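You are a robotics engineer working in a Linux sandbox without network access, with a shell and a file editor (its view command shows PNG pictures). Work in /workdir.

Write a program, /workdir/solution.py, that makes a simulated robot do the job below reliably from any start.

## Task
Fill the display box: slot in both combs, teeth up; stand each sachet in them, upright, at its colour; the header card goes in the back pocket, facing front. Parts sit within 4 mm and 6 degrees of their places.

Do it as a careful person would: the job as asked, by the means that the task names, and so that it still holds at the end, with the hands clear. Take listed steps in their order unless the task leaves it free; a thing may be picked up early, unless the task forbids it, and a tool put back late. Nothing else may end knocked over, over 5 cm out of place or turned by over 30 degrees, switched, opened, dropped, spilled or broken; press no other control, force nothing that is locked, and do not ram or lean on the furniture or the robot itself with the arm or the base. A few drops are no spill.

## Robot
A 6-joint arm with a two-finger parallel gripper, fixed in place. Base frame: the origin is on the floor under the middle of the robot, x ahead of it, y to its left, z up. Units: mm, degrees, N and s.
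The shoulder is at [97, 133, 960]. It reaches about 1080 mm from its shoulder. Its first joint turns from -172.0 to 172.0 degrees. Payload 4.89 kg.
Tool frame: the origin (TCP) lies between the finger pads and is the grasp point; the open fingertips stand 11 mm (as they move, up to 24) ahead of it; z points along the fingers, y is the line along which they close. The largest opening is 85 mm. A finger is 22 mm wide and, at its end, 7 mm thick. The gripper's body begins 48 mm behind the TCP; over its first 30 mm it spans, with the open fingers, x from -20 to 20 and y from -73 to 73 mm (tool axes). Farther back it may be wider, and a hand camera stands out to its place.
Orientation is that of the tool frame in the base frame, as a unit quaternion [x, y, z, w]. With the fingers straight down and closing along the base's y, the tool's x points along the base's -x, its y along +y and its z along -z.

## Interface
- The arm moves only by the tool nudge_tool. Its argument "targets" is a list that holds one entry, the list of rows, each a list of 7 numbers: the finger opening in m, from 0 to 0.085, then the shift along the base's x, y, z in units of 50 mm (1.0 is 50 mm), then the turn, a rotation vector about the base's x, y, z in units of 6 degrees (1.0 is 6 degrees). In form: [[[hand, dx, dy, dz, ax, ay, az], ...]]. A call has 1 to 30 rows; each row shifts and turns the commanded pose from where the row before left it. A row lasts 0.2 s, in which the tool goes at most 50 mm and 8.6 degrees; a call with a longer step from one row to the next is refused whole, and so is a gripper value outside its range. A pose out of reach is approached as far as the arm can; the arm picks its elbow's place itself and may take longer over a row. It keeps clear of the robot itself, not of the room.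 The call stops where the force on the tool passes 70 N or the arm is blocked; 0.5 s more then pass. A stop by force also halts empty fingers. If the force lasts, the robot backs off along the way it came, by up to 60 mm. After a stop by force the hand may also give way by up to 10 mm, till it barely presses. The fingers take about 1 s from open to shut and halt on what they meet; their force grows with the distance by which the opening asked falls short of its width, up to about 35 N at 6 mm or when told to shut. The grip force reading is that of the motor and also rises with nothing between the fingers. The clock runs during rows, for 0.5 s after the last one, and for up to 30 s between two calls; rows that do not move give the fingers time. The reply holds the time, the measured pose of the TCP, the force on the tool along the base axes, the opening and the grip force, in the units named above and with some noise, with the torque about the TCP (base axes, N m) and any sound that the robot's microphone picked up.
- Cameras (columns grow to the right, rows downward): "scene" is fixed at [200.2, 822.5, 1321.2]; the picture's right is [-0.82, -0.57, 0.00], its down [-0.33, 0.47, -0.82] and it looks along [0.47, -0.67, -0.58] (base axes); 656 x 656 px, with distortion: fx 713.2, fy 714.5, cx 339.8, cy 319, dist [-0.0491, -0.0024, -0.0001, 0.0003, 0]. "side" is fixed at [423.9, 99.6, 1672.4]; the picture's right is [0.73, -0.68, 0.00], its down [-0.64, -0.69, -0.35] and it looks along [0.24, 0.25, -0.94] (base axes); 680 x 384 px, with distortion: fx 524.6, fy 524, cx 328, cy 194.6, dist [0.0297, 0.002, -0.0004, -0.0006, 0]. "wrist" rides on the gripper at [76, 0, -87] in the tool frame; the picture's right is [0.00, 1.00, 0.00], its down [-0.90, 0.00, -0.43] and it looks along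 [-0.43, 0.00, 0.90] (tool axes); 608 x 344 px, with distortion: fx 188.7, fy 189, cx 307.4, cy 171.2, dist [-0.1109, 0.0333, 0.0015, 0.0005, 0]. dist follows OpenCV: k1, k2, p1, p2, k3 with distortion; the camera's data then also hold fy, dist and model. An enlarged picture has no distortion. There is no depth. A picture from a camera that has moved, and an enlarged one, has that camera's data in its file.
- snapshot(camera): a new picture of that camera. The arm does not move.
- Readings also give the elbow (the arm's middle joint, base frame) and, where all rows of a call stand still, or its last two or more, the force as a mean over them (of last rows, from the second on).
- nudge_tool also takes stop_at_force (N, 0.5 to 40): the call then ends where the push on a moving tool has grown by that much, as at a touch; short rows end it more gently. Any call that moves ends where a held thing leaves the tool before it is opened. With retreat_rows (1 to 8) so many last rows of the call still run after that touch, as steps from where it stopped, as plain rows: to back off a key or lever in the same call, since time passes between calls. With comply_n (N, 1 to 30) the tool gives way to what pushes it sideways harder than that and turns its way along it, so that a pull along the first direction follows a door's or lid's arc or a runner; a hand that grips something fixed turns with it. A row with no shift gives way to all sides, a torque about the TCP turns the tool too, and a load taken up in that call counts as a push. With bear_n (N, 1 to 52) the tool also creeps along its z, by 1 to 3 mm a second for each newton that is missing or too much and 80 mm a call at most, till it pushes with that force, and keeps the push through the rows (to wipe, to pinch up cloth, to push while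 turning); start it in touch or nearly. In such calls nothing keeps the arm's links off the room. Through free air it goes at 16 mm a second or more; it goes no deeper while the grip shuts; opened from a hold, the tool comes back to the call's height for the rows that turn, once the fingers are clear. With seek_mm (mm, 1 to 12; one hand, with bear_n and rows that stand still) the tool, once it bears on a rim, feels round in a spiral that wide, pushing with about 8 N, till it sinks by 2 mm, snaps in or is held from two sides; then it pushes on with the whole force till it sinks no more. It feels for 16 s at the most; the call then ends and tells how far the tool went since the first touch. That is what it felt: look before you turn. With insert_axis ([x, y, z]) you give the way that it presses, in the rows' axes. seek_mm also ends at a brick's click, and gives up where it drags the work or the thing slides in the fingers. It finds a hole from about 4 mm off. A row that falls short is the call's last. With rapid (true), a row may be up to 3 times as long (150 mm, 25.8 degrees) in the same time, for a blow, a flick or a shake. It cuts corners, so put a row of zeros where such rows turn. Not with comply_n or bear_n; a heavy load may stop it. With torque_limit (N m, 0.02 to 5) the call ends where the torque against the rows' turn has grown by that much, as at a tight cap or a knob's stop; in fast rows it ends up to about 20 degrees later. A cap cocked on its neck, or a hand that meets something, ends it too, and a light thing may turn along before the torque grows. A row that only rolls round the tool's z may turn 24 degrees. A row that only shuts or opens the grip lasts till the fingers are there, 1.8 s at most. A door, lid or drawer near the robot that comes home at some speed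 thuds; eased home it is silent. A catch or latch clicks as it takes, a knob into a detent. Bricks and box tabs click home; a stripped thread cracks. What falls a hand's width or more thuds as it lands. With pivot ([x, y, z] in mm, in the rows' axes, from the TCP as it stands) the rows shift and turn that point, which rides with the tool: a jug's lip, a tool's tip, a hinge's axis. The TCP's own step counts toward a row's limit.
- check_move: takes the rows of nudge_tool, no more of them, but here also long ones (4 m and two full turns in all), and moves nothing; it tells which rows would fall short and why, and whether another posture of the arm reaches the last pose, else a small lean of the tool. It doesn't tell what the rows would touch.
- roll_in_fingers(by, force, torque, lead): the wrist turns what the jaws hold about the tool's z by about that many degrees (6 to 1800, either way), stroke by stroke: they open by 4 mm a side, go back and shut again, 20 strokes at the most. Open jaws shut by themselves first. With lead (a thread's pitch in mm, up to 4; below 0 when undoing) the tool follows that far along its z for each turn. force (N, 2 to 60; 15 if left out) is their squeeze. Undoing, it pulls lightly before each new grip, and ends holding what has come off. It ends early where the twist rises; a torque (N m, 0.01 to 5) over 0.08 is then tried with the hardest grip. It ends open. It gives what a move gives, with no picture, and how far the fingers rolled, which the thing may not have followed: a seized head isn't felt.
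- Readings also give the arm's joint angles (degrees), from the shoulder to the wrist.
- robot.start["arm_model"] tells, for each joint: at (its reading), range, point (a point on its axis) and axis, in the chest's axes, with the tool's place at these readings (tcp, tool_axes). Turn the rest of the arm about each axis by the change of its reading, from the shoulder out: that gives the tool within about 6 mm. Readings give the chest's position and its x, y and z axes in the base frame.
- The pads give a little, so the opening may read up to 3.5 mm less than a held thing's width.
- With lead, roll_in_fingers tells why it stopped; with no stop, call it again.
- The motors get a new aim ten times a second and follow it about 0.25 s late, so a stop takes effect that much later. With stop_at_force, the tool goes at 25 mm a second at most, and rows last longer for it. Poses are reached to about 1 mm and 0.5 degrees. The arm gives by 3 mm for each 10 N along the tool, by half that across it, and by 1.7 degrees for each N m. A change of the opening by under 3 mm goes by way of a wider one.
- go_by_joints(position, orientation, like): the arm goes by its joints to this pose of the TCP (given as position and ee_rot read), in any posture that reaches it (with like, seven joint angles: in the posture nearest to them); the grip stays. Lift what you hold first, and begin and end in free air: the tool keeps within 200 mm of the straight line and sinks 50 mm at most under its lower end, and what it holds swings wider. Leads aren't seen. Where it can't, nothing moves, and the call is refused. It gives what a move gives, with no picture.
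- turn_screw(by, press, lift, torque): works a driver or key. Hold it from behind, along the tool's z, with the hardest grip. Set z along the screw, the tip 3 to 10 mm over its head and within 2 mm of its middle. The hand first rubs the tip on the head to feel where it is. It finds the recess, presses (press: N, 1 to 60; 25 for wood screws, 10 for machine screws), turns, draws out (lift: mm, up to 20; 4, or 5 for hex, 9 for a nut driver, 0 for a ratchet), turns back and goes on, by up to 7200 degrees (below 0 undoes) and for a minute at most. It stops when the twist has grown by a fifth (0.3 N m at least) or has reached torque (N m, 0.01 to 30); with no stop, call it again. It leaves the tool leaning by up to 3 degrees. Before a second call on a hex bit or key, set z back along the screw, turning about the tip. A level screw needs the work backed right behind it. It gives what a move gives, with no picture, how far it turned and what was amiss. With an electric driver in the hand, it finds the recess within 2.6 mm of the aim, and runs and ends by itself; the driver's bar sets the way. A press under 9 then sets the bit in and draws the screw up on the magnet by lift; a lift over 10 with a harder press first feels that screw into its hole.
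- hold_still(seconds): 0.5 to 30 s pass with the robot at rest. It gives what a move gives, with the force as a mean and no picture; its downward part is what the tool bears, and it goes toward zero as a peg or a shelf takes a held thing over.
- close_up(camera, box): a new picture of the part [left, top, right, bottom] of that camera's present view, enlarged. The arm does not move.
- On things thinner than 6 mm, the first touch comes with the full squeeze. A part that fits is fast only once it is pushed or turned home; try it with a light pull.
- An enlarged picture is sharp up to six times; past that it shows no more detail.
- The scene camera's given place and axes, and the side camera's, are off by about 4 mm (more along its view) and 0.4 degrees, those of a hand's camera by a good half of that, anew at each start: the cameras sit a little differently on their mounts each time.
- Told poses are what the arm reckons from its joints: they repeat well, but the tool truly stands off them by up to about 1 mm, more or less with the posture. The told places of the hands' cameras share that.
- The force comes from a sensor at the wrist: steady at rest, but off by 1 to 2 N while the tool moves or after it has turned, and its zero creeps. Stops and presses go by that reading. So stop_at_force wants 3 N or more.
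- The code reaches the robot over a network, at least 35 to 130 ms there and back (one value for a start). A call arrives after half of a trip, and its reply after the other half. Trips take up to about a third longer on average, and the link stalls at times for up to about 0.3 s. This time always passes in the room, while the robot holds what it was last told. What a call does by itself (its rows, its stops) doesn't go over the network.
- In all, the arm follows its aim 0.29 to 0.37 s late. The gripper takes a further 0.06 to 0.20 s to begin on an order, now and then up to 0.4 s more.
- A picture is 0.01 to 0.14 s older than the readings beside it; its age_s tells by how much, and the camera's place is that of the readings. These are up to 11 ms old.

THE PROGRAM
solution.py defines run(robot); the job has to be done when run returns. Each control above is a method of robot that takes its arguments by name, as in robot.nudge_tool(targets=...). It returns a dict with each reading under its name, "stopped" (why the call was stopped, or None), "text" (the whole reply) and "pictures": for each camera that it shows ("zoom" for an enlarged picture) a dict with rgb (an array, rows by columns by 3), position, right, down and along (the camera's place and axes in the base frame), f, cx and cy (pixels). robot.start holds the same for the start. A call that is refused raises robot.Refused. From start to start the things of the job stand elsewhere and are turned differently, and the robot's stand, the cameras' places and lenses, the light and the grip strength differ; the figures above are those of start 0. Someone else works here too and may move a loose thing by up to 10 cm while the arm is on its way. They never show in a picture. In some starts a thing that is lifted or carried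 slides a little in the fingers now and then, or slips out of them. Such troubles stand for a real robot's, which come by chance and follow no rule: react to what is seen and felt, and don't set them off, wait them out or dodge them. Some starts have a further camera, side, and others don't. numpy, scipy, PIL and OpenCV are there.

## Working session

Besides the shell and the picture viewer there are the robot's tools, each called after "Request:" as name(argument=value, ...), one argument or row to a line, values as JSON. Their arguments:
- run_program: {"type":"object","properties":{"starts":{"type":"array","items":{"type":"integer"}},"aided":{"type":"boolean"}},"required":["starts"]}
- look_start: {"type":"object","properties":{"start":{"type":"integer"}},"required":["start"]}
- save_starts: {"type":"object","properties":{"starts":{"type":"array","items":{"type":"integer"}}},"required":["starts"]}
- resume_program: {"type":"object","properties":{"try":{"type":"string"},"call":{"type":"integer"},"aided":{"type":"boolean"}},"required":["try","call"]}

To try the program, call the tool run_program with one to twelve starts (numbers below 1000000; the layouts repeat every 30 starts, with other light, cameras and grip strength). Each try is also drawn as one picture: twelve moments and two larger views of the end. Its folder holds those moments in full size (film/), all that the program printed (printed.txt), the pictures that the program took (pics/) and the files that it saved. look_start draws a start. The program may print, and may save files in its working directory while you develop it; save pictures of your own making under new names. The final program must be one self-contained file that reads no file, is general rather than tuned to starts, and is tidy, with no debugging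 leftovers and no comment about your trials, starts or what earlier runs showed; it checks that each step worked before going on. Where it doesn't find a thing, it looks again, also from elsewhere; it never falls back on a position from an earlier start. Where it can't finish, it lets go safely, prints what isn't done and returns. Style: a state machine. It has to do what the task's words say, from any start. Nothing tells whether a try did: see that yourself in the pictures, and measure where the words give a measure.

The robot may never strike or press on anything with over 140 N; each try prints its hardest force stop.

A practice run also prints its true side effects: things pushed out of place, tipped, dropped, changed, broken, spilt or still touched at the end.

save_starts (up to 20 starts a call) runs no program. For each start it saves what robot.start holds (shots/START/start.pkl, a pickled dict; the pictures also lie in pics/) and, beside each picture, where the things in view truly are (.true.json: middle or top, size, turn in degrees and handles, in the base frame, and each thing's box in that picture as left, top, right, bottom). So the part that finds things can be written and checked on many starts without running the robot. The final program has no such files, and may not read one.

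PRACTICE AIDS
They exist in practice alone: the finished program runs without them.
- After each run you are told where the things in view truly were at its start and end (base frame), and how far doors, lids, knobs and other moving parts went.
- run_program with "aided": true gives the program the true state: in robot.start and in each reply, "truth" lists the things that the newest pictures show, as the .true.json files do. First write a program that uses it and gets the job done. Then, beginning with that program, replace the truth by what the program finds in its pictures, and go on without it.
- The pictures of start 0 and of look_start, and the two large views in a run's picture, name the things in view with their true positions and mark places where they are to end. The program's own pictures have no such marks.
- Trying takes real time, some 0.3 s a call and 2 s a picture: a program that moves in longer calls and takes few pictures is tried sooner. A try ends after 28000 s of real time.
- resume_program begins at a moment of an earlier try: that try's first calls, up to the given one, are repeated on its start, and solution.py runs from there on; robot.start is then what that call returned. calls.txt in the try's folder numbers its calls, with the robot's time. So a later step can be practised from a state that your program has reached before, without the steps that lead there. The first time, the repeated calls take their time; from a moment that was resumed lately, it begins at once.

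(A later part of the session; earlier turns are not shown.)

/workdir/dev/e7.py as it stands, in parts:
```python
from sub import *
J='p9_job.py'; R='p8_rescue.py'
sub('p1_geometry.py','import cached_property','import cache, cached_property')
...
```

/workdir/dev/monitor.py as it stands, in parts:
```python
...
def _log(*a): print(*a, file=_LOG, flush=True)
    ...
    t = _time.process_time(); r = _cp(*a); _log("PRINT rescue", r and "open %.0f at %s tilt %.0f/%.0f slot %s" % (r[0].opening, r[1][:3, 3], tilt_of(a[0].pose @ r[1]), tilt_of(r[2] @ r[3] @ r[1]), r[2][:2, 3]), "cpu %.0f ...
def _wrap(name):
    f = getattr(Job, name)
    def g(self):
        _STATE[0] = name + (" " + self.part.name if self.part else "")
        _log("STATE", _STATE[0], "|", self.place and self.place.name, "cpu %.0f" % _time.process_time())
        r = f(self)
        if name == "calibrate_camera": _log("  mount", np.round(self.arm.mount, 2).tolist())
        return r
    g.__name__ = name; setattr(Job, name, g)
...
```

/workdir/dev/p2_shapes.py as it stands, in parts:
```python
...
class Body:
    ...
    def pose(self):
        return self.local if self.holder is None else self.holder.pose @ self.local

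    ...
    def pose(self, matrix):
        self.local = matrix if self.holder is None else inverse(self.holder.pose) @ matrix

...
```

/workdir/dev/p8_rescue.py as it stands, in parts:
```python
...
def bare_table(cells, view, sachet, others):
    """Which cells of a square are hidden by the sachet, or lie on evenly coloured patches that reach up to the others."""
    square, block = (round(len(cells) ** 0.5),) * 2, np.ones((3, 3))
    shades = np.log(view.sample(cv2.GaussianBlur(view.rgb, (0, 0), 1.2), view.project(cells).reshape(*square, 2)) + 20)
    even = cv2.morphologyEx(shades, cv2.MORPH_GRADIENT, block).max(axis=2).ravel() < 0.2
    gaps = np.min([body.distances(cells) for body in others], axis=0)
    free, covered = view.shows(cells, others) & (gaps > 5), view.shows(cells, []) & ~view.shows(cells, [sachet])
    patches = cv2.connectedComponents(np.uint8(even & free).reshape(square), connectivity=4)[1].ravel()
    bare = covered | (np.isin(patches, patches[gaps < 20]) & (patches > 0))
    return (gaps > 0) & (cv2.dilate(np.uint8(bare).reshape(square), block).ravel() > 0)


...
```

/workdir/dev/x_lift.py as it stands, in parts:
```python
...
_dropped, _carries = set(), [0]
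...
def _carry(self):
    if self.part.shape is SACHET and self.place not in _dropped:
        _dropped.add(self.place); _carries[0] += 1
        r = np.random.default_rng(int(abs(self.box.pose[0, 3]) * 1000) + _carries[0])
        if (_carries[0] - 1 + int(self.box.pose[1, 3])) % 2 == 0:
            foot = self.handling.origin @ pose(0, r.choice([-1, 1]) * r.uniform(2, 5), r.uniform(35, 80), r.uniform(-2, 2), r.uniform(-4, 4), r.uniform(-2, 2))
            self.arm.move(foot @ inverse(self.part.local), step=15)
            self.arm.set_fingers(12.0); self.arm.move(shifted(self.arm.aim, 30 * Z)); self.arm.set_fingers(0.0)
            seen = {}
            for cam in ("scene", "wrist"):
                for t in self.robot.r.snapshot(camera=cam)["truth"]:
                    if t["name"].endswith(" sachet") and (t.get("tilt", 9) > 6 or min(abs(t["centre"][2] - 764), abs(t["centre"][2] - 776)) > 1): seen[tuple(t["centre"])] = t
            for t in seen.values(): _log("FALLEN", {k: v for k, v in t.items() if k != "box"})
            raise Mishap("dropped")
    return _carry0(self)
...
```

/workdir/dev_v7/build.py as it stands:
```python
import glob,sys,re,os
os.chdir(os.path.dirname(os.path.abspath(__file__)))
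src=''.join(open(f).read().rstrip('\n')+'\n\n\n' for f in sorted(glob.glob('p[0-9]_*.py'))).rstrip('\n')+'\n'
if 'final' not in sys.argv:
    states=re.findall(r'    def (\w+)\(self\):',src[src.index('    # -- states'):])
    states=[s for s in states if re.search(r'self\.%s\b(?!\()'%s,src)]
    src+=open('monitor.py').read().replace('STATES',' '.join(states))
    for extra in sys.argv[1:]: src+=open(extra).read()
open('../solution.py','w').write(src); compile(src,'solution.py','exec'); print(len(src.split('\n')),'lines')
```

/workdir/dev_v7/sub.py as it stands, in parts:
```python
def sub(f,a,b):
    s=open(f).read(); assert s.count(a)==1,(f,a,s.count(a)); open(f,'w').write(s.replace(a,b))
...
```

View /workdir/pics/a.jpg

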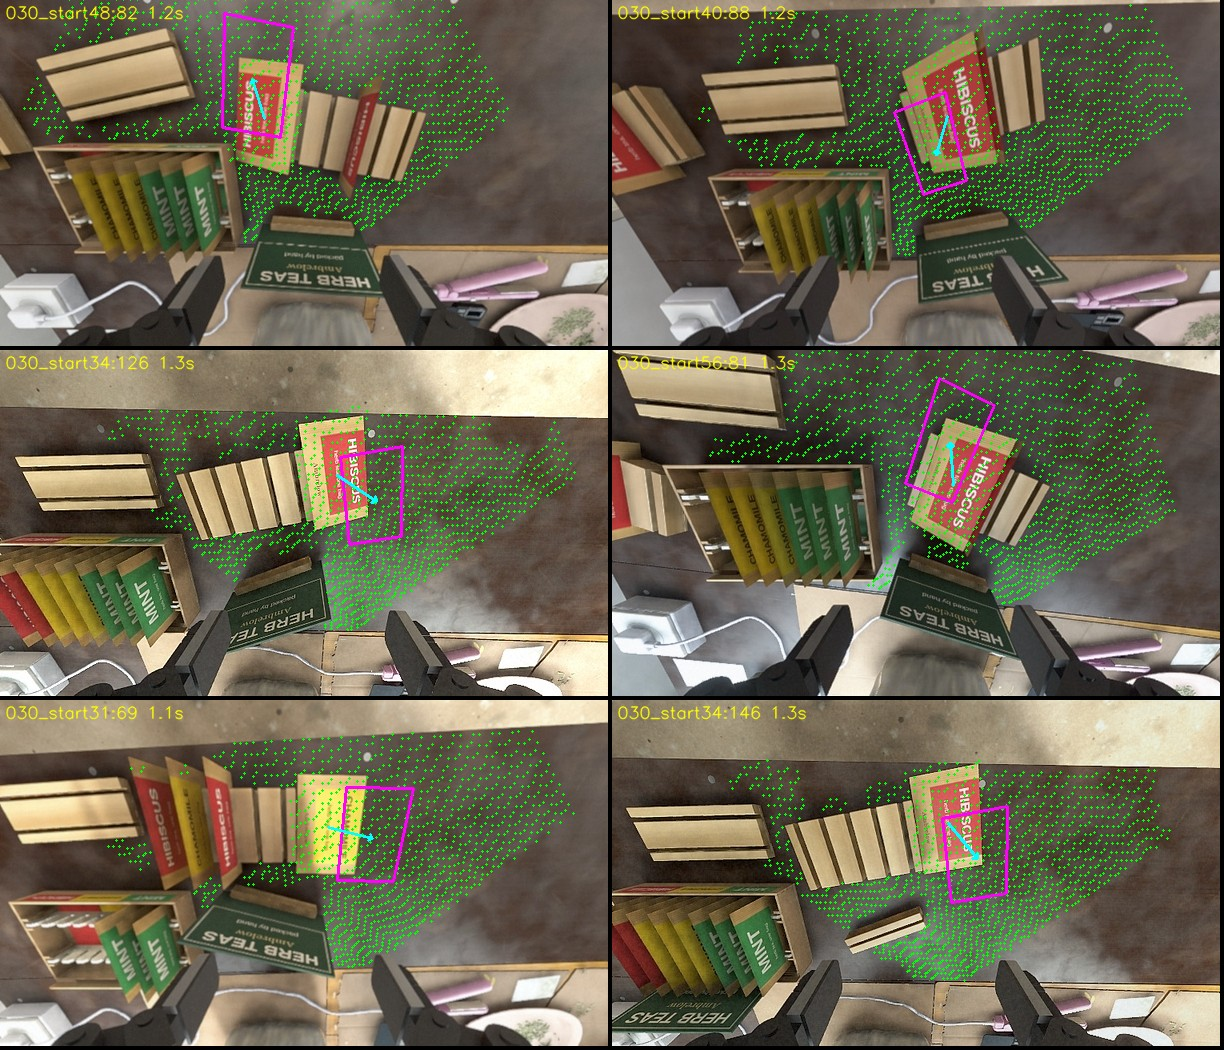

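```bash
cd /workdir/dev; python3 - <<'E'
from sub import *
sub('p8_rescue.py','return (gaps > 0) & (cv2.dilate','return (gaps > 5) & (cv2.dilate')
sub('monitor.py','def _wrap(name):','''_cd = choose_drag
def choose_drag(*a):
    r = _cd(*a); _log("PRINT drag", r and (r[0][:3, 3], r[1])); return r
def _wrap(name):''')
s=open('x_lift.py').read()
s=s.replace('''        if (_carries[0] - 1 + int(self.box.pose[1, 3])) % 2 == 0:''','''        if not _far(self.box) and _carries[0] in (4 + int(self.box.pose[1, 3] / 7) % 2, 7 + int(self.box.pose[0, 3] / 7) % 2):''')
s+='''
def _far(box): return (box.pose[0, 3] - 60 + box.pose[1, 3]) * 0.7071 > 860
_places_in = places_in
def places_in(box):
    P = _places_in(box)
    return P[:2] + P[2:11:2] + P[3:11:2] + P[11:] if _far(box) else P
'''
open('x_lift2.py','w').write(s)
E
M=e python3 t53.py 030_start40:88 030_start56:81; python3 build.py x_lift2.py
```

```text
030_start40:88 [69. 40.  0.] then grip: False
030_start56:81 [ -0. -60.   0.] then grip: True
1935 lines
```

Request:
run_program(
  starts=[198,185,191,193,31,34,37,40,44,51,56,59],
  aided=true,
)

```text
start 198: the program ran to its end; ended at 0 s after 0 calls; force stops 0; side effects: none; picture: runs/031_start198/film.png
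truly, at the start (base frame, mm): display box middle [799.0, 488.0, 748.0], turned -45.0 degrees; card comb middle [697.0, 371.0, 745.0], turned -34.0 degrees; card comb middle [717.0, 401.0, 745.0], turned -34.0 degrees; mint sachet middle [851.0, 300.0, 764.0], turned 52.0 degrees; mint sachet middle [541.0, 647.0, 764.0], turned 36.0 degrees; mint sachet middle [924.0, 243.0, 764.0], turned 52.0 degrees; chamomile sachet middle [578.0, 597.0, 764.0], turned 36.0 degrees; chamomile sachet middle [900.0, 262.0, 764.0], turned 52.0 degrees; chamomile sachet middle [523.0, 672.0, 764.0], turned 36.0 degrees; hibiscus sachet middle [875.0, 281.0, 764.0], turned 52.0 degrees; hibiscus sachet middle [559.0, 622.0, 764.0], turned 36.0 degrees; hibiscus sachet middle [596.0, 571.0, 764.0], turned 36.0 degrees; header card middle [687.0, 681.0, 791.0], turned -50.0 degrees
truly, at the end (base frame, mm): display box middle [799.0, 488.0, 748.0], turned -45.0 degrees; card comb middle [697.0, 371.0, 745.0], turned -34.0 degrees; card comb middle [717.0, 401.0, 745.0], turned -34.0 degrees; mint sachet middle [851.0, 300.0, 764.0], turned 52.0 degrees; mint sachet middle [541.0, 647.0, 764.0], turned 36.0 degrees; mint sachet middle [924.0, 243.0, 764.0], turned 52.0 degrees; chamomile sachet middle [578.0, 597.0, 764.0], turned 36.0 degrees; chamomile sachet middle [900.0, 262.0, 764.0], turned 52.0 degrees; chamomile sachet middle [523.0, 672.0, 764.0], turned 36.0 degrees; hibiscus sachet middle [875.0, 281.0, 764.0], turned 52.0 degrees; hibiscus sachet middle [559.0, 622.0, 764.0], turned 36.0 degrees; hibiscus sachet middle [596.0, 571.0, 764.0], turned 36.0 degrees; header card middle [687.0, 681.0, 791.0], turned -50.0 degrees

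start 185: the program ran to its end; ended at 474 s after 279 calls; force stops 0; side effects: none; picture: runs/031_start185/film.png
truly, at the start (base frame, mm): display box middle [870.0, 417.0, 748.0], turned -45.0 degrees; card comb middle [749.0, 333.0, 745.0], turned -40.0 degrees; card comb middle [772.0, 361.0, 745.0], turned -40.0 degrees; mint sachet middle [910.0, 238.0, 764.0], turned 33.0 degrees; mint sachet middle [612.0, 539.0, 764.0], turned 20.0 degrees; mint sachet middle [960.0, 159.0, 764.0], turned 33.0 degrees; chamomile sachet middle [634.0, 481.0, 764.0], turned 20.0 degrees; chamomile sachet middle [944.0, 185.0, 764.0], turned 33.0 degrees; chamomile sachet middle [601.0, 568.0, 764.0], turned 20.0 degrees; hibiscus sachet middle [927.0, 212.0, 764.0], turned 33.0 degrees; hibiscus sachet middle [623.0, 510.0, 764.0], turned 20.0 degrees; hibiscus sachet middle [645.0, 452.0, 764.0], turned 20.0 degrees; header card middle [712.0, 595.0, 791.0], turned -34.0 degrees
truly, at the end (base frame, mm): display box middle [865.0, 419.0, 748.0], turned -45.0 degrees; card comb middle [841.0, 394.0, 745.0], turned -45.0 degrees; card comb middle [884.0, 437.0, 745.0], turned -45.0 degrees; mint sachet middle [832.0, 447.0, 776.0], turned 45.0 degrees; mint sachet middle [819.0, 461.0, 776.0], turned 45.0 degrees; mint sachet middle [802.0, 478.0, 776.0], turned 45.0 degrees; chamomile sachet middle [863.0, 417.0, 776.0], turned 45.0 degrees; chamomile sachet middle [847.0, 431.0, 776.0], turned 45.0 degrees; chamomile sachet middle [877.0, 401.0, 776.0], turned 45.0 degrees; hibiscus sachet middle [908.0, 370.0, 776.0], turned 45.0 degrees; hibiscus sachet middle [924.0, 356.0, 776.0], turned 45.0 degrees; hibiscus sachet middle [895.0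, 384.0, 776.0], turned 45.0 degrees; header card middle [907.0, 462.0, 791.0], turned -45.0 degrees; comb rack middle [760.0, 347.0, 728.0], turned 50.0 degrees; card rack middle [711.0, 594.0, 733.0], turned 56.0 degrees; sachet rack middle [623.0, 509.0, 734.0], turned -70.0 degrees

start 191: the program ran to its end; ended at 447 s after 270 calls; force stops 0; side effects: none; picture: runs/031_start191/film.png
truly, at the start (base frame, mm): display box middle [789.0, 505.0, 748.0], turned -43.0 degrees; card comb middle [684.0, 357.0, 745.0], turned -39.0 degrees; card comb middle [707.0, 386.0, 745.0], turned -39.0 degrees; mint sachet middle [820.0, 284.0, 764.0], turned 35.0 degrees; mint sachet middle [540.0, 610.0, 764.0], turned 42.0 degrees; mint sachet middle [874.0, 208.0, 764.0], turned 35.0 degrees; chamomile sachet middle [582.0, 564.0, 764.0], turned 42.0 degrees; chamomile sachet middle [856.0, 234.0, 764.0], turned 35.0 degrees; chamomile sachet middle [519.0, 633.0, 764.0], turned 42.0 degrees; hibiscus sachet middle [838.0, 259.0, 764.0], turned 35.0 degrees; hibiscus sachet middle [561.0, 587.0, 764.0], turned 42.0 degrees; hibiscus sachet middle [602.0, 541.0, 764.0], turned 42.0 degrees; header card middle [649.0, 693.0, 791.0], turned -39.0 degrees; comb rack middle [696.0, 372.0, 728.0], turned 51.0 degrees; sachet rack middle [847.0, 246.0, 734.0], turned -55.0 degrees
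truly, at the end (base frame, mm): display box middle [784.0, 507.0, 748.0], turned -43.0 degrees; card comb middle [802.0, 526.0, 745.0], turned -43.0 degrees; card comb middle [760.0, 482.0, 745.0], turned -43.0 degrees; mint sachet middle [734.0, 548.0, 776.0], turned 47.0 degrees; mint sachet middle [751.0, 532.0, 776.0], turned 47.0 degrees; mint sachet middle [719.0, 562.0, 776.0], turned 47.0 degrees; chamomile sachet middle [765.0, 519.0, 776.0], turned 47.0 degrees; chamomile sachet middle [797.0, 490.0, 776.0], turned 47.0 degrees; chamomile sachet middle [781.0, 505.0, 776.0], turned 47.0 degrees; hibiscus sachet middle [828.0, 460.0, 776.0], turned 47.0 degrees; hibiscus sachet middle [844.0, 446.0, 776.0], turned 47.0 degrees; hibiscus sachet middle [813.0, 476.0, 776.0], turned 47.0 degrees; header card middle [824.0, 551.0, 791.0], turned -43.0 degrees; comb rack middle [696.0, 372.0, 728.0], turned 51.0 degrees; sachet rack middle [847.0, 246.0, 734.0], turned -55.0 degrees; crimping iron cord middle [879.0, 681.0, 729.0]

start 193: the program ran to its end; ended at 0 s after 0 calls; force stops 0; side effects: none; picture: runs/031_start193/film.png
truly, at the start (base frame, mm): display box middle [919.0, 387.0, 748.0], turned -37.0 degrees; card comb middle [723.0, 321.0, 745.0], turned -58.0 degrees; card comb middle [754.0, 341.0, 745.0], turned -58.0 degrees; mint sachet middle [871.0, 198.0, 764.0], turned 50.0 degrees; mint sachet middle [616.0, 547.0, 764.0], turned 58.0 degrees; mint sachet middle [942.0, 138.0, 764.0], turned 50.0 degrees; chamomile sachet middle [669.0, 514.0, 764.0], turned 58.0 degrees; chamomile sachet middle [918.0, 158.0, 764.0], turned 50.0 degrees; chamomile sachet middle [590.0, 564.0, 764.0], turned 58.0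 degrees; hibiscus sachet middle [894.0, 178.0, 764.0], turned 50.0 degrees; hibiscus sachet middle [642.0, 531.0, 764.0], turned 58.0 degrees; hibiscus sachet middle [695.0, 498.0, 764.0], turned 58.0 degrees; header card middle [722.0, 619.0, 791.0], turned -43.0 degrees
truly, at the end (base frame, mm): display box middle [919.0, 387.0, 748.0], turned -37.0 degrees; card comb middle [723.0, 321.0, 745.0], turned -58.0 degrees; card comb middle [754.0, 341.0, 745.0], turned -58.0 degrees; mint sachet middle [871.0, 198.0, 764.0], turned 50.0 degrees; mint sachet middle [616.0, 547.0, 764.0], turned 58.0 degrees; mint sachet middle [942.0, 138.0, 764.0], turned 50.0 degrees; chamomile sachet middle [669.0, 514.0, 764.0], turned 58.0 degrees; chamomile sachet middle [918.0, 158.0, 764.0], turned 50.0 degrees; chamomile sachet middle [590.0, 564.0, 764.0], turned 58.0 degrees; hibiscus sachet middle [894.0, 178.0, 764.0], turned 50.0 degrees; hibiscus sachet middle [642.0, 531.0, 764.0], turned 58.0 degrees; hibiscus sachet middle [695.0, 498.0, 764.0], turned 58.0 degrees; header card middle [722.0, 619.0, 791.0], turned -43.0 degrees

start 31: the program ran to its end; ended at 675 s after 368 calls; force stops 0; side effects: none; picture: runs/031_start31/film.png
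truly, at the start (base frame, mm): display box middle [833.0, 387.0, 748.0], turned -47.0 degrees; card comb middle [701.0, 253.0, 745.0], turned -44.0 degrees; card comb middle [726.0, 279.0, 745.0], turned -44.0 degrees; mint sachet middle [841.0, 158.0, 764.0], turned 51.0 degrees; mint sachet middle [570.0, 445.0, 764.0], turned 43.0 degrees; mint sachet middle [913.0, 100.0, 764.0], turned 51.0 degrees; chamomile sachet middle [612.0, 400.0, 764.0], turned 43.0 degrees; chamomile sachet middle [889.0, 119.0, 764.0], turned 51.0 degrees; chamomile sachet middle [548.0, 467.0, 764.0], turned 43.0 degrees; hibiscus sachet middle [865.0, 139.0, 764.0], turned 51.0 degrees; hibiscus sachet middle [591.0, 422.0, 764.0], turned 43.0 degrees; hibiscus sachet middle [633.0, 377.0, 764.0], turned 43.0 degrees; header card middle [641.0, 526.0, 791.0], turned -63.0 degrees
truly, at the end (base frame, mm): display box middle [828.0, 390.0, 748.0], turned -47.0 degrees; card comb middle [847.0, 408.0, 745.0], turned -47.0 degrees; card comb middle [803.0, 367.0, 745.0], turned -47.0 degrees; mint sachet middle [767.0, 451.0, 776.0], turned 43.0 degrees; mint sachet middle [796.0, 420.0, 776.0], turned 43.0 degrees; mint sachet middle [782.0, 434.0, 776.0], turned 43.0 degrees; chamomile sachet middle [841.0, 372.0, 776.0], turned 43.0 degrees; chamomile sachet middle [826.0, 388.0, 776.0], turned 43.0 degrees; chamomile sachet middle [811.0, 404.0, 776.0], turned 43.0 degrees; hibiscus sachet middle [855.0, 357.0, 776.0], turned 43.0 degrees; hibiscus sachet middle [590.0, 423.0, 764.0], turned 43.0 degrees; hibiscus sachet middle [613.0, 399.0, 770.0], turned 43.0 degrees; header card middle [873.0, 433.0, 791.0], turned -48.0 degrees; comb rack middle [714.0, 266.0, 728.0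], turned 46.0 degrees; sachet rack middle [878.0, 128.0, 734.0], turned -39.0 degrees; crimping iron plug middle [1135.0, 350.0, 764.0], turned -135.0 degrees
truly, parts that move: crimping iron jaw turns from 16 (shut) to 0 (open) degrees: 16 at the start, 16 to 16 on the way, 16 at the end

start 34: the program ran to its end; ended at 535 s after 332 calls; force stops 0; side effects: none; picture: runs/031_start34/film.png
truly, at the start (base frame, mm): display box middle [824.0, 370.0, 748.0], turned -44.0 degrees; card comb middle [705.0, 274.0, 745.0], turned -43.0 degrees; card comb middle [729.0, 300.0, 745.0], turned -43.0 degrees; mint sachet middle [898.0, 223.0, 764.0], turned 56.0 degrees; mint sachet middle [557.0, 454.0, 764.0], turned 56.0 degrees; mint sachet middle [976.0, 172.0, 764.0], turned 56.0 degrees; chamomile sachet middle [608.0, 420.0, 764.0], turned 56.0 degrees; chamomile sachet middle [950.0, 189.0, 764.0], turned 56.0 degrees; chamomile sachet middle [531.0, 472.0, 764.0], turned 56.0 degrees; hibiscus sachet middle [924.0, 206.0, 764.0], turned 56.0 degrees; hibiscus sachet middle [583.0, 437.0, 764.0], turned 56.0 degrees; hibiscus sachet middle [634.0, 402.0, 764.0], turned 56.0 degrees; header card middle [653.0, 539.0, 791.0], turned -22.0 degrees; sachet rack middle [583.0, 437.0, 734.0], turned -34.0 degrees; comb rack middle [717.0, 287.0, 728.0], turned 47.0 degrees
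truly, at the end (base frame, mm): display box middle [820.0, 373.0, 748.0], turned -44.0 degrees; card comb middle [839.0, 392.0, 745.0], turned -44.0 degrees; card comb middle [797.0, 348.0, 745.0], turned -44.0 degrees; mint sachet middle [787.0, 400.0, 776.0], turned 46.0 degrees; mint sachet middle [771.0, 415.0, 776.0], turned 46.0 degrees; mint sachet middle [755.0, 430.0, 776.0], turned 46.0 degrees; chamomile sachet middle [817.0, 371.0, 776.0], turned 46.0 degrees; chamomile sachet middle [834.0, 355.0, 776.0], turned 46.0 degrees; chamomile sachet middle [801.0, 386.0, 776.0], turned 46.0 degrees; hibiscus sachet middle [880.0, 311.0, 776.0], turned 46.0 degrees; hibiscus sachet middle [865.0, 327.0, 776.0], turned 46.0 degrees; hibiscus sachet middle [848.0, 341.0, 776.0], turned 46.0 degrees; header card middle [863.0, 418.0, 791.0], turned -44.0 degrees; sachet rack middle [940.0, 195.0, 734.0], turned -33.0 degrees; comb rack middle [717.0, 287.0, 728.0], turned 47.0 degrees; crimping iron plug middle [1135.0, 350.0, 764.0], turned -135.0 degrees
truly, parts that move: crimping iron jaw turns from 16 (shut) to 0 (open) degrees: 16 at the start, 16 to 16 on the way, 16 at the end

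start 37: the program ran to its end; ended at 3593 s after 1918 calls; force stops 0; side effects: none; picture: runs/031_start37/film.png
truly, at the start (base frame, mm): display box middle [725.0, 357.0, 748.0], turned -47.0 degrees; card comb middle [605.0, 261.0, 745.0], turned -50.0 degrees; card comb middle [633.0, 284.0, 745.0], turned -50.0 degrees; mint sachet middle [762.0, 155.0, 764.0], turned 60.0 degrees; mint sachet middle [473.0, 478.0, 764.0], turned 48.0 degrees; mint sachet middle [842.0, 108.0, 764.0], turned 60.0 degrees; chamomile sachet middle [519.0, 436.0, 764.0], turned 48.0 degrees; chamomile sachet middle [815.0, 124.0, 764.0], turned 60.0 degrees; chamomile sachet middle [451.0, 499.0, 764.0], turned 48.0 degrees; hibiscus sachet middle [789.0, 140.0, 764.0], turned 60.0 degrees; hibiscus sachet middle [496.0, 457.0, 764.0], turned 48.0 degrees; hibiscus sachet middle [542.0, 415.0, 764.0], turned 48.0 degrees; header card middle [581.0, 504.0, 791.0], turned -45.0 degrees; sachet rack middle [496.0, 457.0, 734.0], turned -42.0 degrees
truly, at the end (base frame, mm): display box middle [779.0, 264.0, 764.0], turned -34.0 degrees; card comb middle [793.0, 284.0, 754.0], turned -34.0 degrees; card comb middle [761.0, 236.0, 768.0], turned -34.0 degrees; mint sachet middle [728.0, 304.0, 791.0], turned 56.0 degrees; mint sachet middle [746.0, 292.0, 791.0], turned 57.0 degrees; mint sachet middle [716.0, 319.0, 799.0], turned 58.0 degrees; chamomile sachet middle [782.0, 268.0, 791.0], turned 56.0 degrees; chamomile sachet middle [764.0, 280.0, 791.0], turned 56.0 degrees; chamomile sachet middle [414.0, 530.0, 735.0], turned 47.0 degrees; hibiscus sachet middle [834.0, 233.0, 791.0], turned 56.0 degrees; hibiscus sachet middle [853.0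, 220.0, 791.0], turned 56.0 degrees; hibiscus sachet middle [820.0, 243.0, 791.0], turned 56.0 degrees; header card middle [581.0, 504.0, 791.0], turned -45.0 degrees; sachet rack middle [803.0, 131.0, 734.0], turned -31.0 degrees; crimping iron plug middle [1029.0, 315.0, 764.0], turned -135.0 degrees; comb rack middle [617.0, 254.0, 728.0], turned 48.0 degrees
truly, parts that move: crimping iron jaw turns from 16 (shut) to 0 (open) degrees: 16 at the start, 16 to 16 on the way, 16 at the end

start 40: the program ran to its end; ended at 982 s after 485 calls; force stops 0; side effects: none; picture: runs/031_start40/film.png
truly, at the start (base frame, mm): display box middle [694.0, 459.0, 748.0], turned -46.0 degrees; card comb middle [589.0, 328.0, 745.0], turned -42.0 degrees; card comb middle [613.0, 355.0, 745.0], turned -42.0 degrees; mint sachet middle [719.0, 257.0, 764.0], turned 61.0 degrees; mint sachet middle [416.0, 524.0, 764.0], turned 64.0 degrees; mint sachet middle [801.0, 212.0, 764.0], turned 61.0 degrees; chamomile sachet middle [472.0, 497.0, 764.0], turned 64.0 degrees; chamomile sachet middle [774.0, 227.0, 764.0], turned 61.0 degrees; chamomile sachet middle [388.0, 537.0, 764.0], turned 64.0 degrees; hibiscus sachet middle [746.0, 242.0, 764.0], turned 61.0 degrees; hibiscus sachet middle [444.0, 511.0, 764.0], turned 64.0 degrees; hibiscus sachet middle [500.0, 484.0, 764.0], turned 64.0 degrees; header card middle [559.0, 633.0, 791.0], turned -34.0 degrees; comb rack middle [601.0, 342.0, 728.0], turned 48.0 degrees; sachet rack middle [444.0, 511.0, 734.0], turned -26.0 degrees; sachet rack middle [760.0, 234.0, 734.0], turned -29.0 degrees
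truly, at the end (base frame, mm): display box middle [690.0, 462.0, 748.0], turned -45.0 degrees; card comb middle [666.0, 438.0, 745.0], turned -46.0 degrees; card comb middle [710.0, 480.0, 745.0], turned -45.0 degrees; mint sachet middle [658.0, 491.0, 776.0], turned 44.0 degrees; mint sachet middle [643.0, 506.0, 776.0], turned 44.0 degrees; mint sachet middle [628.0, 521.0, 776.0], turned 44.0 degrees; chamomile sachet middle [688.0, 459.0, 776.0], turned 44.0 degrees; chamomile sachet middle [673.0, 474.0, 776.0], turned 44.0 degrees; chamomile sachet middle [373.0, 586.0, 770.0], turned 64.0 degrees; hibiscus sachet middle [733.0, 414.0, 776.0], turned 44.0 degrees; hibiscus sachet middle [403.0, 571.0, 764.0], turned 64.0 degrees; hibiscus sachet middle [718.0, 429.0, 776.0], turned 44.0 degrees; header card middle [734.0, 506.0, 791.0], turned -46.0 degrees; comb rack middle [600.0, 341.0, 728.0], turned 48.0 degrees; sachet rack middle [760.0, 234.0, 734.0], turned -29.0 degrees; crimping iron cord middle [773.0, 645.0, 729.0]
truly, parts that move: crimping iron jaw turns from 16 (shut) to 0 (open) degrees: 16 at the start, 16 to 16 on the way, 16 at the end

start 44: the program ran to its end; ended at 650 s after 390 calls; force stops 0; side effects: none; picture: runs/031_start44/film.png
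truly, at the start (base frame, mm): display box middle [729.0, 407.0, 748.0], turned -43.0 degrees; card comb middle [605.0, 300.0, 745.0], turned -52.0 degrees; card comb middle [633.0, 322.0, 745.0], turned -52.0 degrees; mint sachet middle [761.0, 222.0, 764.0], turned 31.0 degrees; mint sachet middle [468.0, 489.0, 764.0], turned 59.0 degrees; mint sachet middle [808.0, 142.0, 764.0], turned 31.0 degrees; chamomile sachet middle [521.0, 457.0, 764.0], turned 59.0 degrees; chamomile sachet middle [792.0, 168.0, 764.0], turned 31.0 degrees; chamomile sachet middle [441.0, 505.0, 764.0], turned 59.0 degrees; hibiscus sachet middle [776.0, 195.0, 764.0], turned 31.0 degrees; hibiscus sachet middle [494.0, 473.0, 764.0], turned 59.0 degrees; hibiscus sachet middle [547.0, 441.0, 764.0], turned 59.0 degrees; header card middle [547.0, 611.0, 791.0], turned -12.0 degrees; comb rack middle [619.0, 311.0, 728.0], turned 38.0 degrees; sachet rack middle [784.0, 182.0, 734.0], turned -59.0 degrees
truly, at the end (base frame, mm): display box middle [725.0, 411.0, 748.0], turned -43.0 degrees; card comb middle [743.0, 430.0, 745.0], turned -43.0 degrees; card comb middle [702.0, 385.0, 745.0], turned -43.0 degrees; mint sachet middle [691.0, 438.0, 776.0], turned 47.0 degrees; mint sachet middle [675.0, 453.0, 776.0], turned 47.0 degrees; mint sachet middle [660.0, 468.0, 776.0], turned 47.0 degrees; chamomile sachet middle [706.0, 423.0, 776.0], turned 47.0 degrees; chamomile sachet middle [737.0, 393.0, 776.0], turned 47.0 degrees; chamomile sachet middle [723.0, 408.0, 776.0], turned 47.0 degrees; hibiscus sachet middle [784.0, 349.0, 776.0], turned 47.0 degrees; hibiscus sachet middle [770.0, 364.0, 776.0], turned -133.0 degrees; hibiscus sachet middle [755.0, 379.0, 776.0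], turned 47.0 degrees; header card middle [767.0, 457.0, 791.0], turned -43.0 degrees; comb rack middle [619.0, 311.0, 728.0], turned 38.0 degrees; sachet rack middle [784.0, 182.0, 734.0], turned -59.0 degrees; crimping iron plug middle [1029.0, 386.0, 764.0], turned -135.0 degrees
truly, parts that move: crimping iron jaw turns from 16 (shut) to 0 (open) degrees: 16 at the start, 16 to 16 on the way, 16 at the end

start 51: the program ran to its end; ended at 922 s after 487 calls; force stops 0; side effects: none; picture: runs/031_start51/film.png
truly, at the start (base frame, mm): display box middle [841.0, 364.0, 748.0], turned -47.0 degrees; card comb middle [690.0, 299.0, 745.0], turned -56.0 degrees; card comb middle [720.0, 319.0, 745.0], turned -56.0 degrees; mint sachet middle [865.0, 178.0, 764.0], turned 57.0 degrees; mint sachet middle [602.0, 546.0, 764.0], turned 30.0 degrees; mint sachet middle [943.0, 127.0, 764.0], turned 57.0 degrees; chamomile sachet middle [633.0, 492.0, 764.0], turned 30.0 degrees; chamomile sachet middle [917.0, 144.0, 764.0], turned 57.0 degrees; chamomile sachet middle [587.0, 572.0, 764.0], turned 30.0 degrees; hibiscus sachet middle [891.0, 161.0, 764.0], turned 57.0 degrees; hibiscus sachet middle [618.0, 519.0, 764.0], turned 30.0 degrees; hibiscus sachet middle [649.0, 465.0, 764.0], turned 30.0 degrees; header card middle [742.0, 549.0, 791.0], turned -35.0 degrees; sachet rack middle [618.0, 519.0, 734.0], turned -60.0 degrees
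truly, at the end (base frame, mm): display box middle [837.0, 368.0, 748.0], turned -47.0 degrees; card comb middle [812.0, 344.0, 745.0], turned -47.0 degrees; card comb middle [856.0, 386.0, 745.0], turned -47.0 degrees; mint sachet middle [776.0, 428.0, 776.0], turned 44.0 degrees; mint sachet middle [805.0, 397.0, 776.0], turned 43.0 degrees; mint sachet middle [790.0, 413.0, 776.0], turned 43.0 degrees; chamomile sachet middle [819.0, 381.0, 776.0], turned 43.0 degrees; chamomile sachet middle [836.0, 364.0, 776.0], turned 43.0 degrees; chamomile sachet middle [548.0, 639.0, 770.0], turned 32.0 degrees; hibiscus sachet middle [878.0, 318.0, 776.0], turned 43.0 degrees; hibiscus sachet middle [564.0, 609.0, 764.0], turned 32.0 degrees; hibiscus sachet middle [864.0, 335.0, 776.0], turned 43.0 degrees; header card middle [881.0, 410.0, 791.0], turned -47.0 degrees; sachet rack middle [904.0, 152.0, 734.0], turned -33.0 degrees; comb rack middle [706.0, 309.0, 728.0], turned 34.0 degrees; crimping iron plug middle [1135.0, 350.0, 764.0], turned -135.0 degrees
truly, parts that move: crimping iron jaw turns from 16 (shut) to 0 (open) degrees: 16 at the start, 16 to 16 on the way, 16 at the end; crimping iron switch slides from 0 (shut) to 7 (open) mm: 7 at the start, 7 to 7 on the way, 7 at the end

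start 56: the program ran to its end; ended at 647 s after 387 calls; force stops 0; side effects: none; picture: runs/031_start56/film.png
truly, at the start (base frame, mm): display box middle [756.0, 371.0, 748.0], turned -37.0 degrees; card comb middle [704.0, 211.0, 745.0], turned -42.0 degrees; card comb middle [728.0, 238.0, 745.0], turned -42.0 degrees; mint sachet middle [865.0, 257.0, 764.0], turned 30.0 degrees; mint sachet middle [530.0, 515.0, 764.0], turned 32.0 degrees; mint sachet middle [911.0, 176.0, 764.0], turned 30.0 degrees; chamomile sachet middle [562.0, 462.0, 764.0], turned 32.0 degrees; chamomile sachet middle [896.0, 203.0, 764.0], turned 30.0 degrees; chamomile sachet middle [514.0, 542.0, 764.0], turned 32.0 degrees; hibiscus sachet middle [880.0, 230.0, 764.0], turned 30.0 degrees; hibiscus sachet middle [546.0, 489.0, 764.0], turned 32.0 degrees; hibiscus sachet middle [579.0, 436.0, 764.0], turned 32.0 degrees; header card middle [644.0, 564.0, 791.0], turned -59.0 degrees; sachet rack middle [546.0, 489.0, 734.0], turned -58.0 degrees
truly, at the end (base frame, mm): display box middle [751.0, 375.0, 748.0], turned -37.0 degrees; card comb middle [767.0, 396.0, 745.0], turned -37.0 degrees; card comb middle [730.0, 348.0, 745.0], turned -37.0 degrees; mint sachet middle [715.0, 399.0, 776.0], turned 53.0 degrees; mint sachet middle [680.0, 424.0, 776.0], turned 53.0 degrees; mint sachet middle [698.0, 411.0, 776.0], turned 53.0 degrees; chamomile sachet middle [765.0, 359.0, 776.0], turned 53.0 degrees; chamomile sachet middle [749.0, 373.0, 776.0], turned 53.0 degrees; chamomile sachet middle [732.0, 386.0, 776.0], turned 53.0 degrees; hibiscus sachet middle [817.0, 321.0, 776.0], turned 53.0 degrees; hibiscus sachet middle [800.0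, 333.0, 776.0], turned 53.0 degrees; hibiscus sachet middle [783.0, 346.0, 776.0], turned 53.0 degrees; header card middle [789.0, 425.0, 791.0], turned -37.0 degrees; sachet rack middle [888.0, 216.0, 734.0], turned -59.0 degrees; comb rack middle [716.0, 224.0, 728.0], turned 48.0 degrees; crimping iron plug middle [1064.0, 350.0, 764.0], turned -135.0 degrees
truly, parts that move: crimping iron jaw turns from 16 (shut) to 0 (open) degrees: 16 at the start, 16 to 16 on the way, 16 at the end

start 59: the program ran to its end; ended at 1045 s after 552 calls; force stops 0; side effects: none; picture: runs/031_start59/film.png
truly, at the start (base frame, mm): display box middle [692.0, 389.0, 748.0], turned -46.0 degrees; card comb middle [639.0, 225.0, 745.0], turned -43.0 degrees; card comb middle [663.0, 251.0, 745.0], turned -43.0 degrees; mint sachet middle [829.0, 317.0, 764.0], turned 37.0 degrees; mint sachet middle [428.0, 510.0, 764.0], turned 63.0 degrees; mint sachet middle [885.0, 243.0, 764.0], turned 37.0 degrees; chamomile sachet middle [484.0, 482.0, 764.0], turned 63.0 degrees; chamomile sachet middle [866.0, 268.0, 764.0], turned 37.0 degrees; chamomile sachet middle [401.0, 524.0, 764.0], turned 63.0 degrees; hibiscus sachet middle [847.0, 293.0, 764.0], turned 37.0 degrees; hibiscus sachet middle [456.0, 496.0, 764.0], turned 63.0 degrees; hibiscus sachet middle [511.0, 468.0, 764.0], turned 63.0 degrees; header card middle [564.0, 573.0, 791.0], turned -60.0 degrees; sachet rack middle [456.0, 496.0, 734.0], turned -27.0 degrees
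truly, at the end (base frame, mm): display box middle [688.0, 377.0, 748.0], turned -37.0 degrees; card comb middle [704.0, 397.0, 745.0], turned -37.0 degrees; card comb middle [668.0, 349.0, 745.0], turned -37.0 degrees; mint sachet middle [651.0, 399.0, 776.0], turned 53.0 degrees; mint sachet middle [618.0, 426.0, 776.0], turned 53.0 degrees; mint sachet middle [634.0, 413.0, 776.0], turned 53.0 degrees; chamomile sachet middle [686.0, 374.0, 776.0], turned 53.0 degrees; chamomile sachet middle [703.0, 360.0, 776.0], turned 53.0 degrees; chamomile sachet middle [669.0, 387.0, 776.0], turned 53.0 degrees; hibiscus sachet middle [720.0, 348.0, 776.0], turned 53.0 degrees; hibiscus sachet middle [480.0, 463.0, 755.0], turned 47.0 degrees; hibiscus sachet middle [538.0, 421.0, 738.0], turned 57.0 degrees; header card middle [724.0, 425.0, 791.0], turned -38.0 degrees; sachet rack middle [859.0, 277.0, 734.0], turned -53.0 degrees; comb rack middle [651.0, 238.0, 728.0], turned 47.0 degrees; crimping iron plug middle [993.0, 350.0, 764.0], turned -135.0 degrees
truly, parts that move: crimping iron jaw turns from 16 (shut) to 0 (open) degrees: 16 at the start, 16 to 16 on the way, 16 at the end
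```

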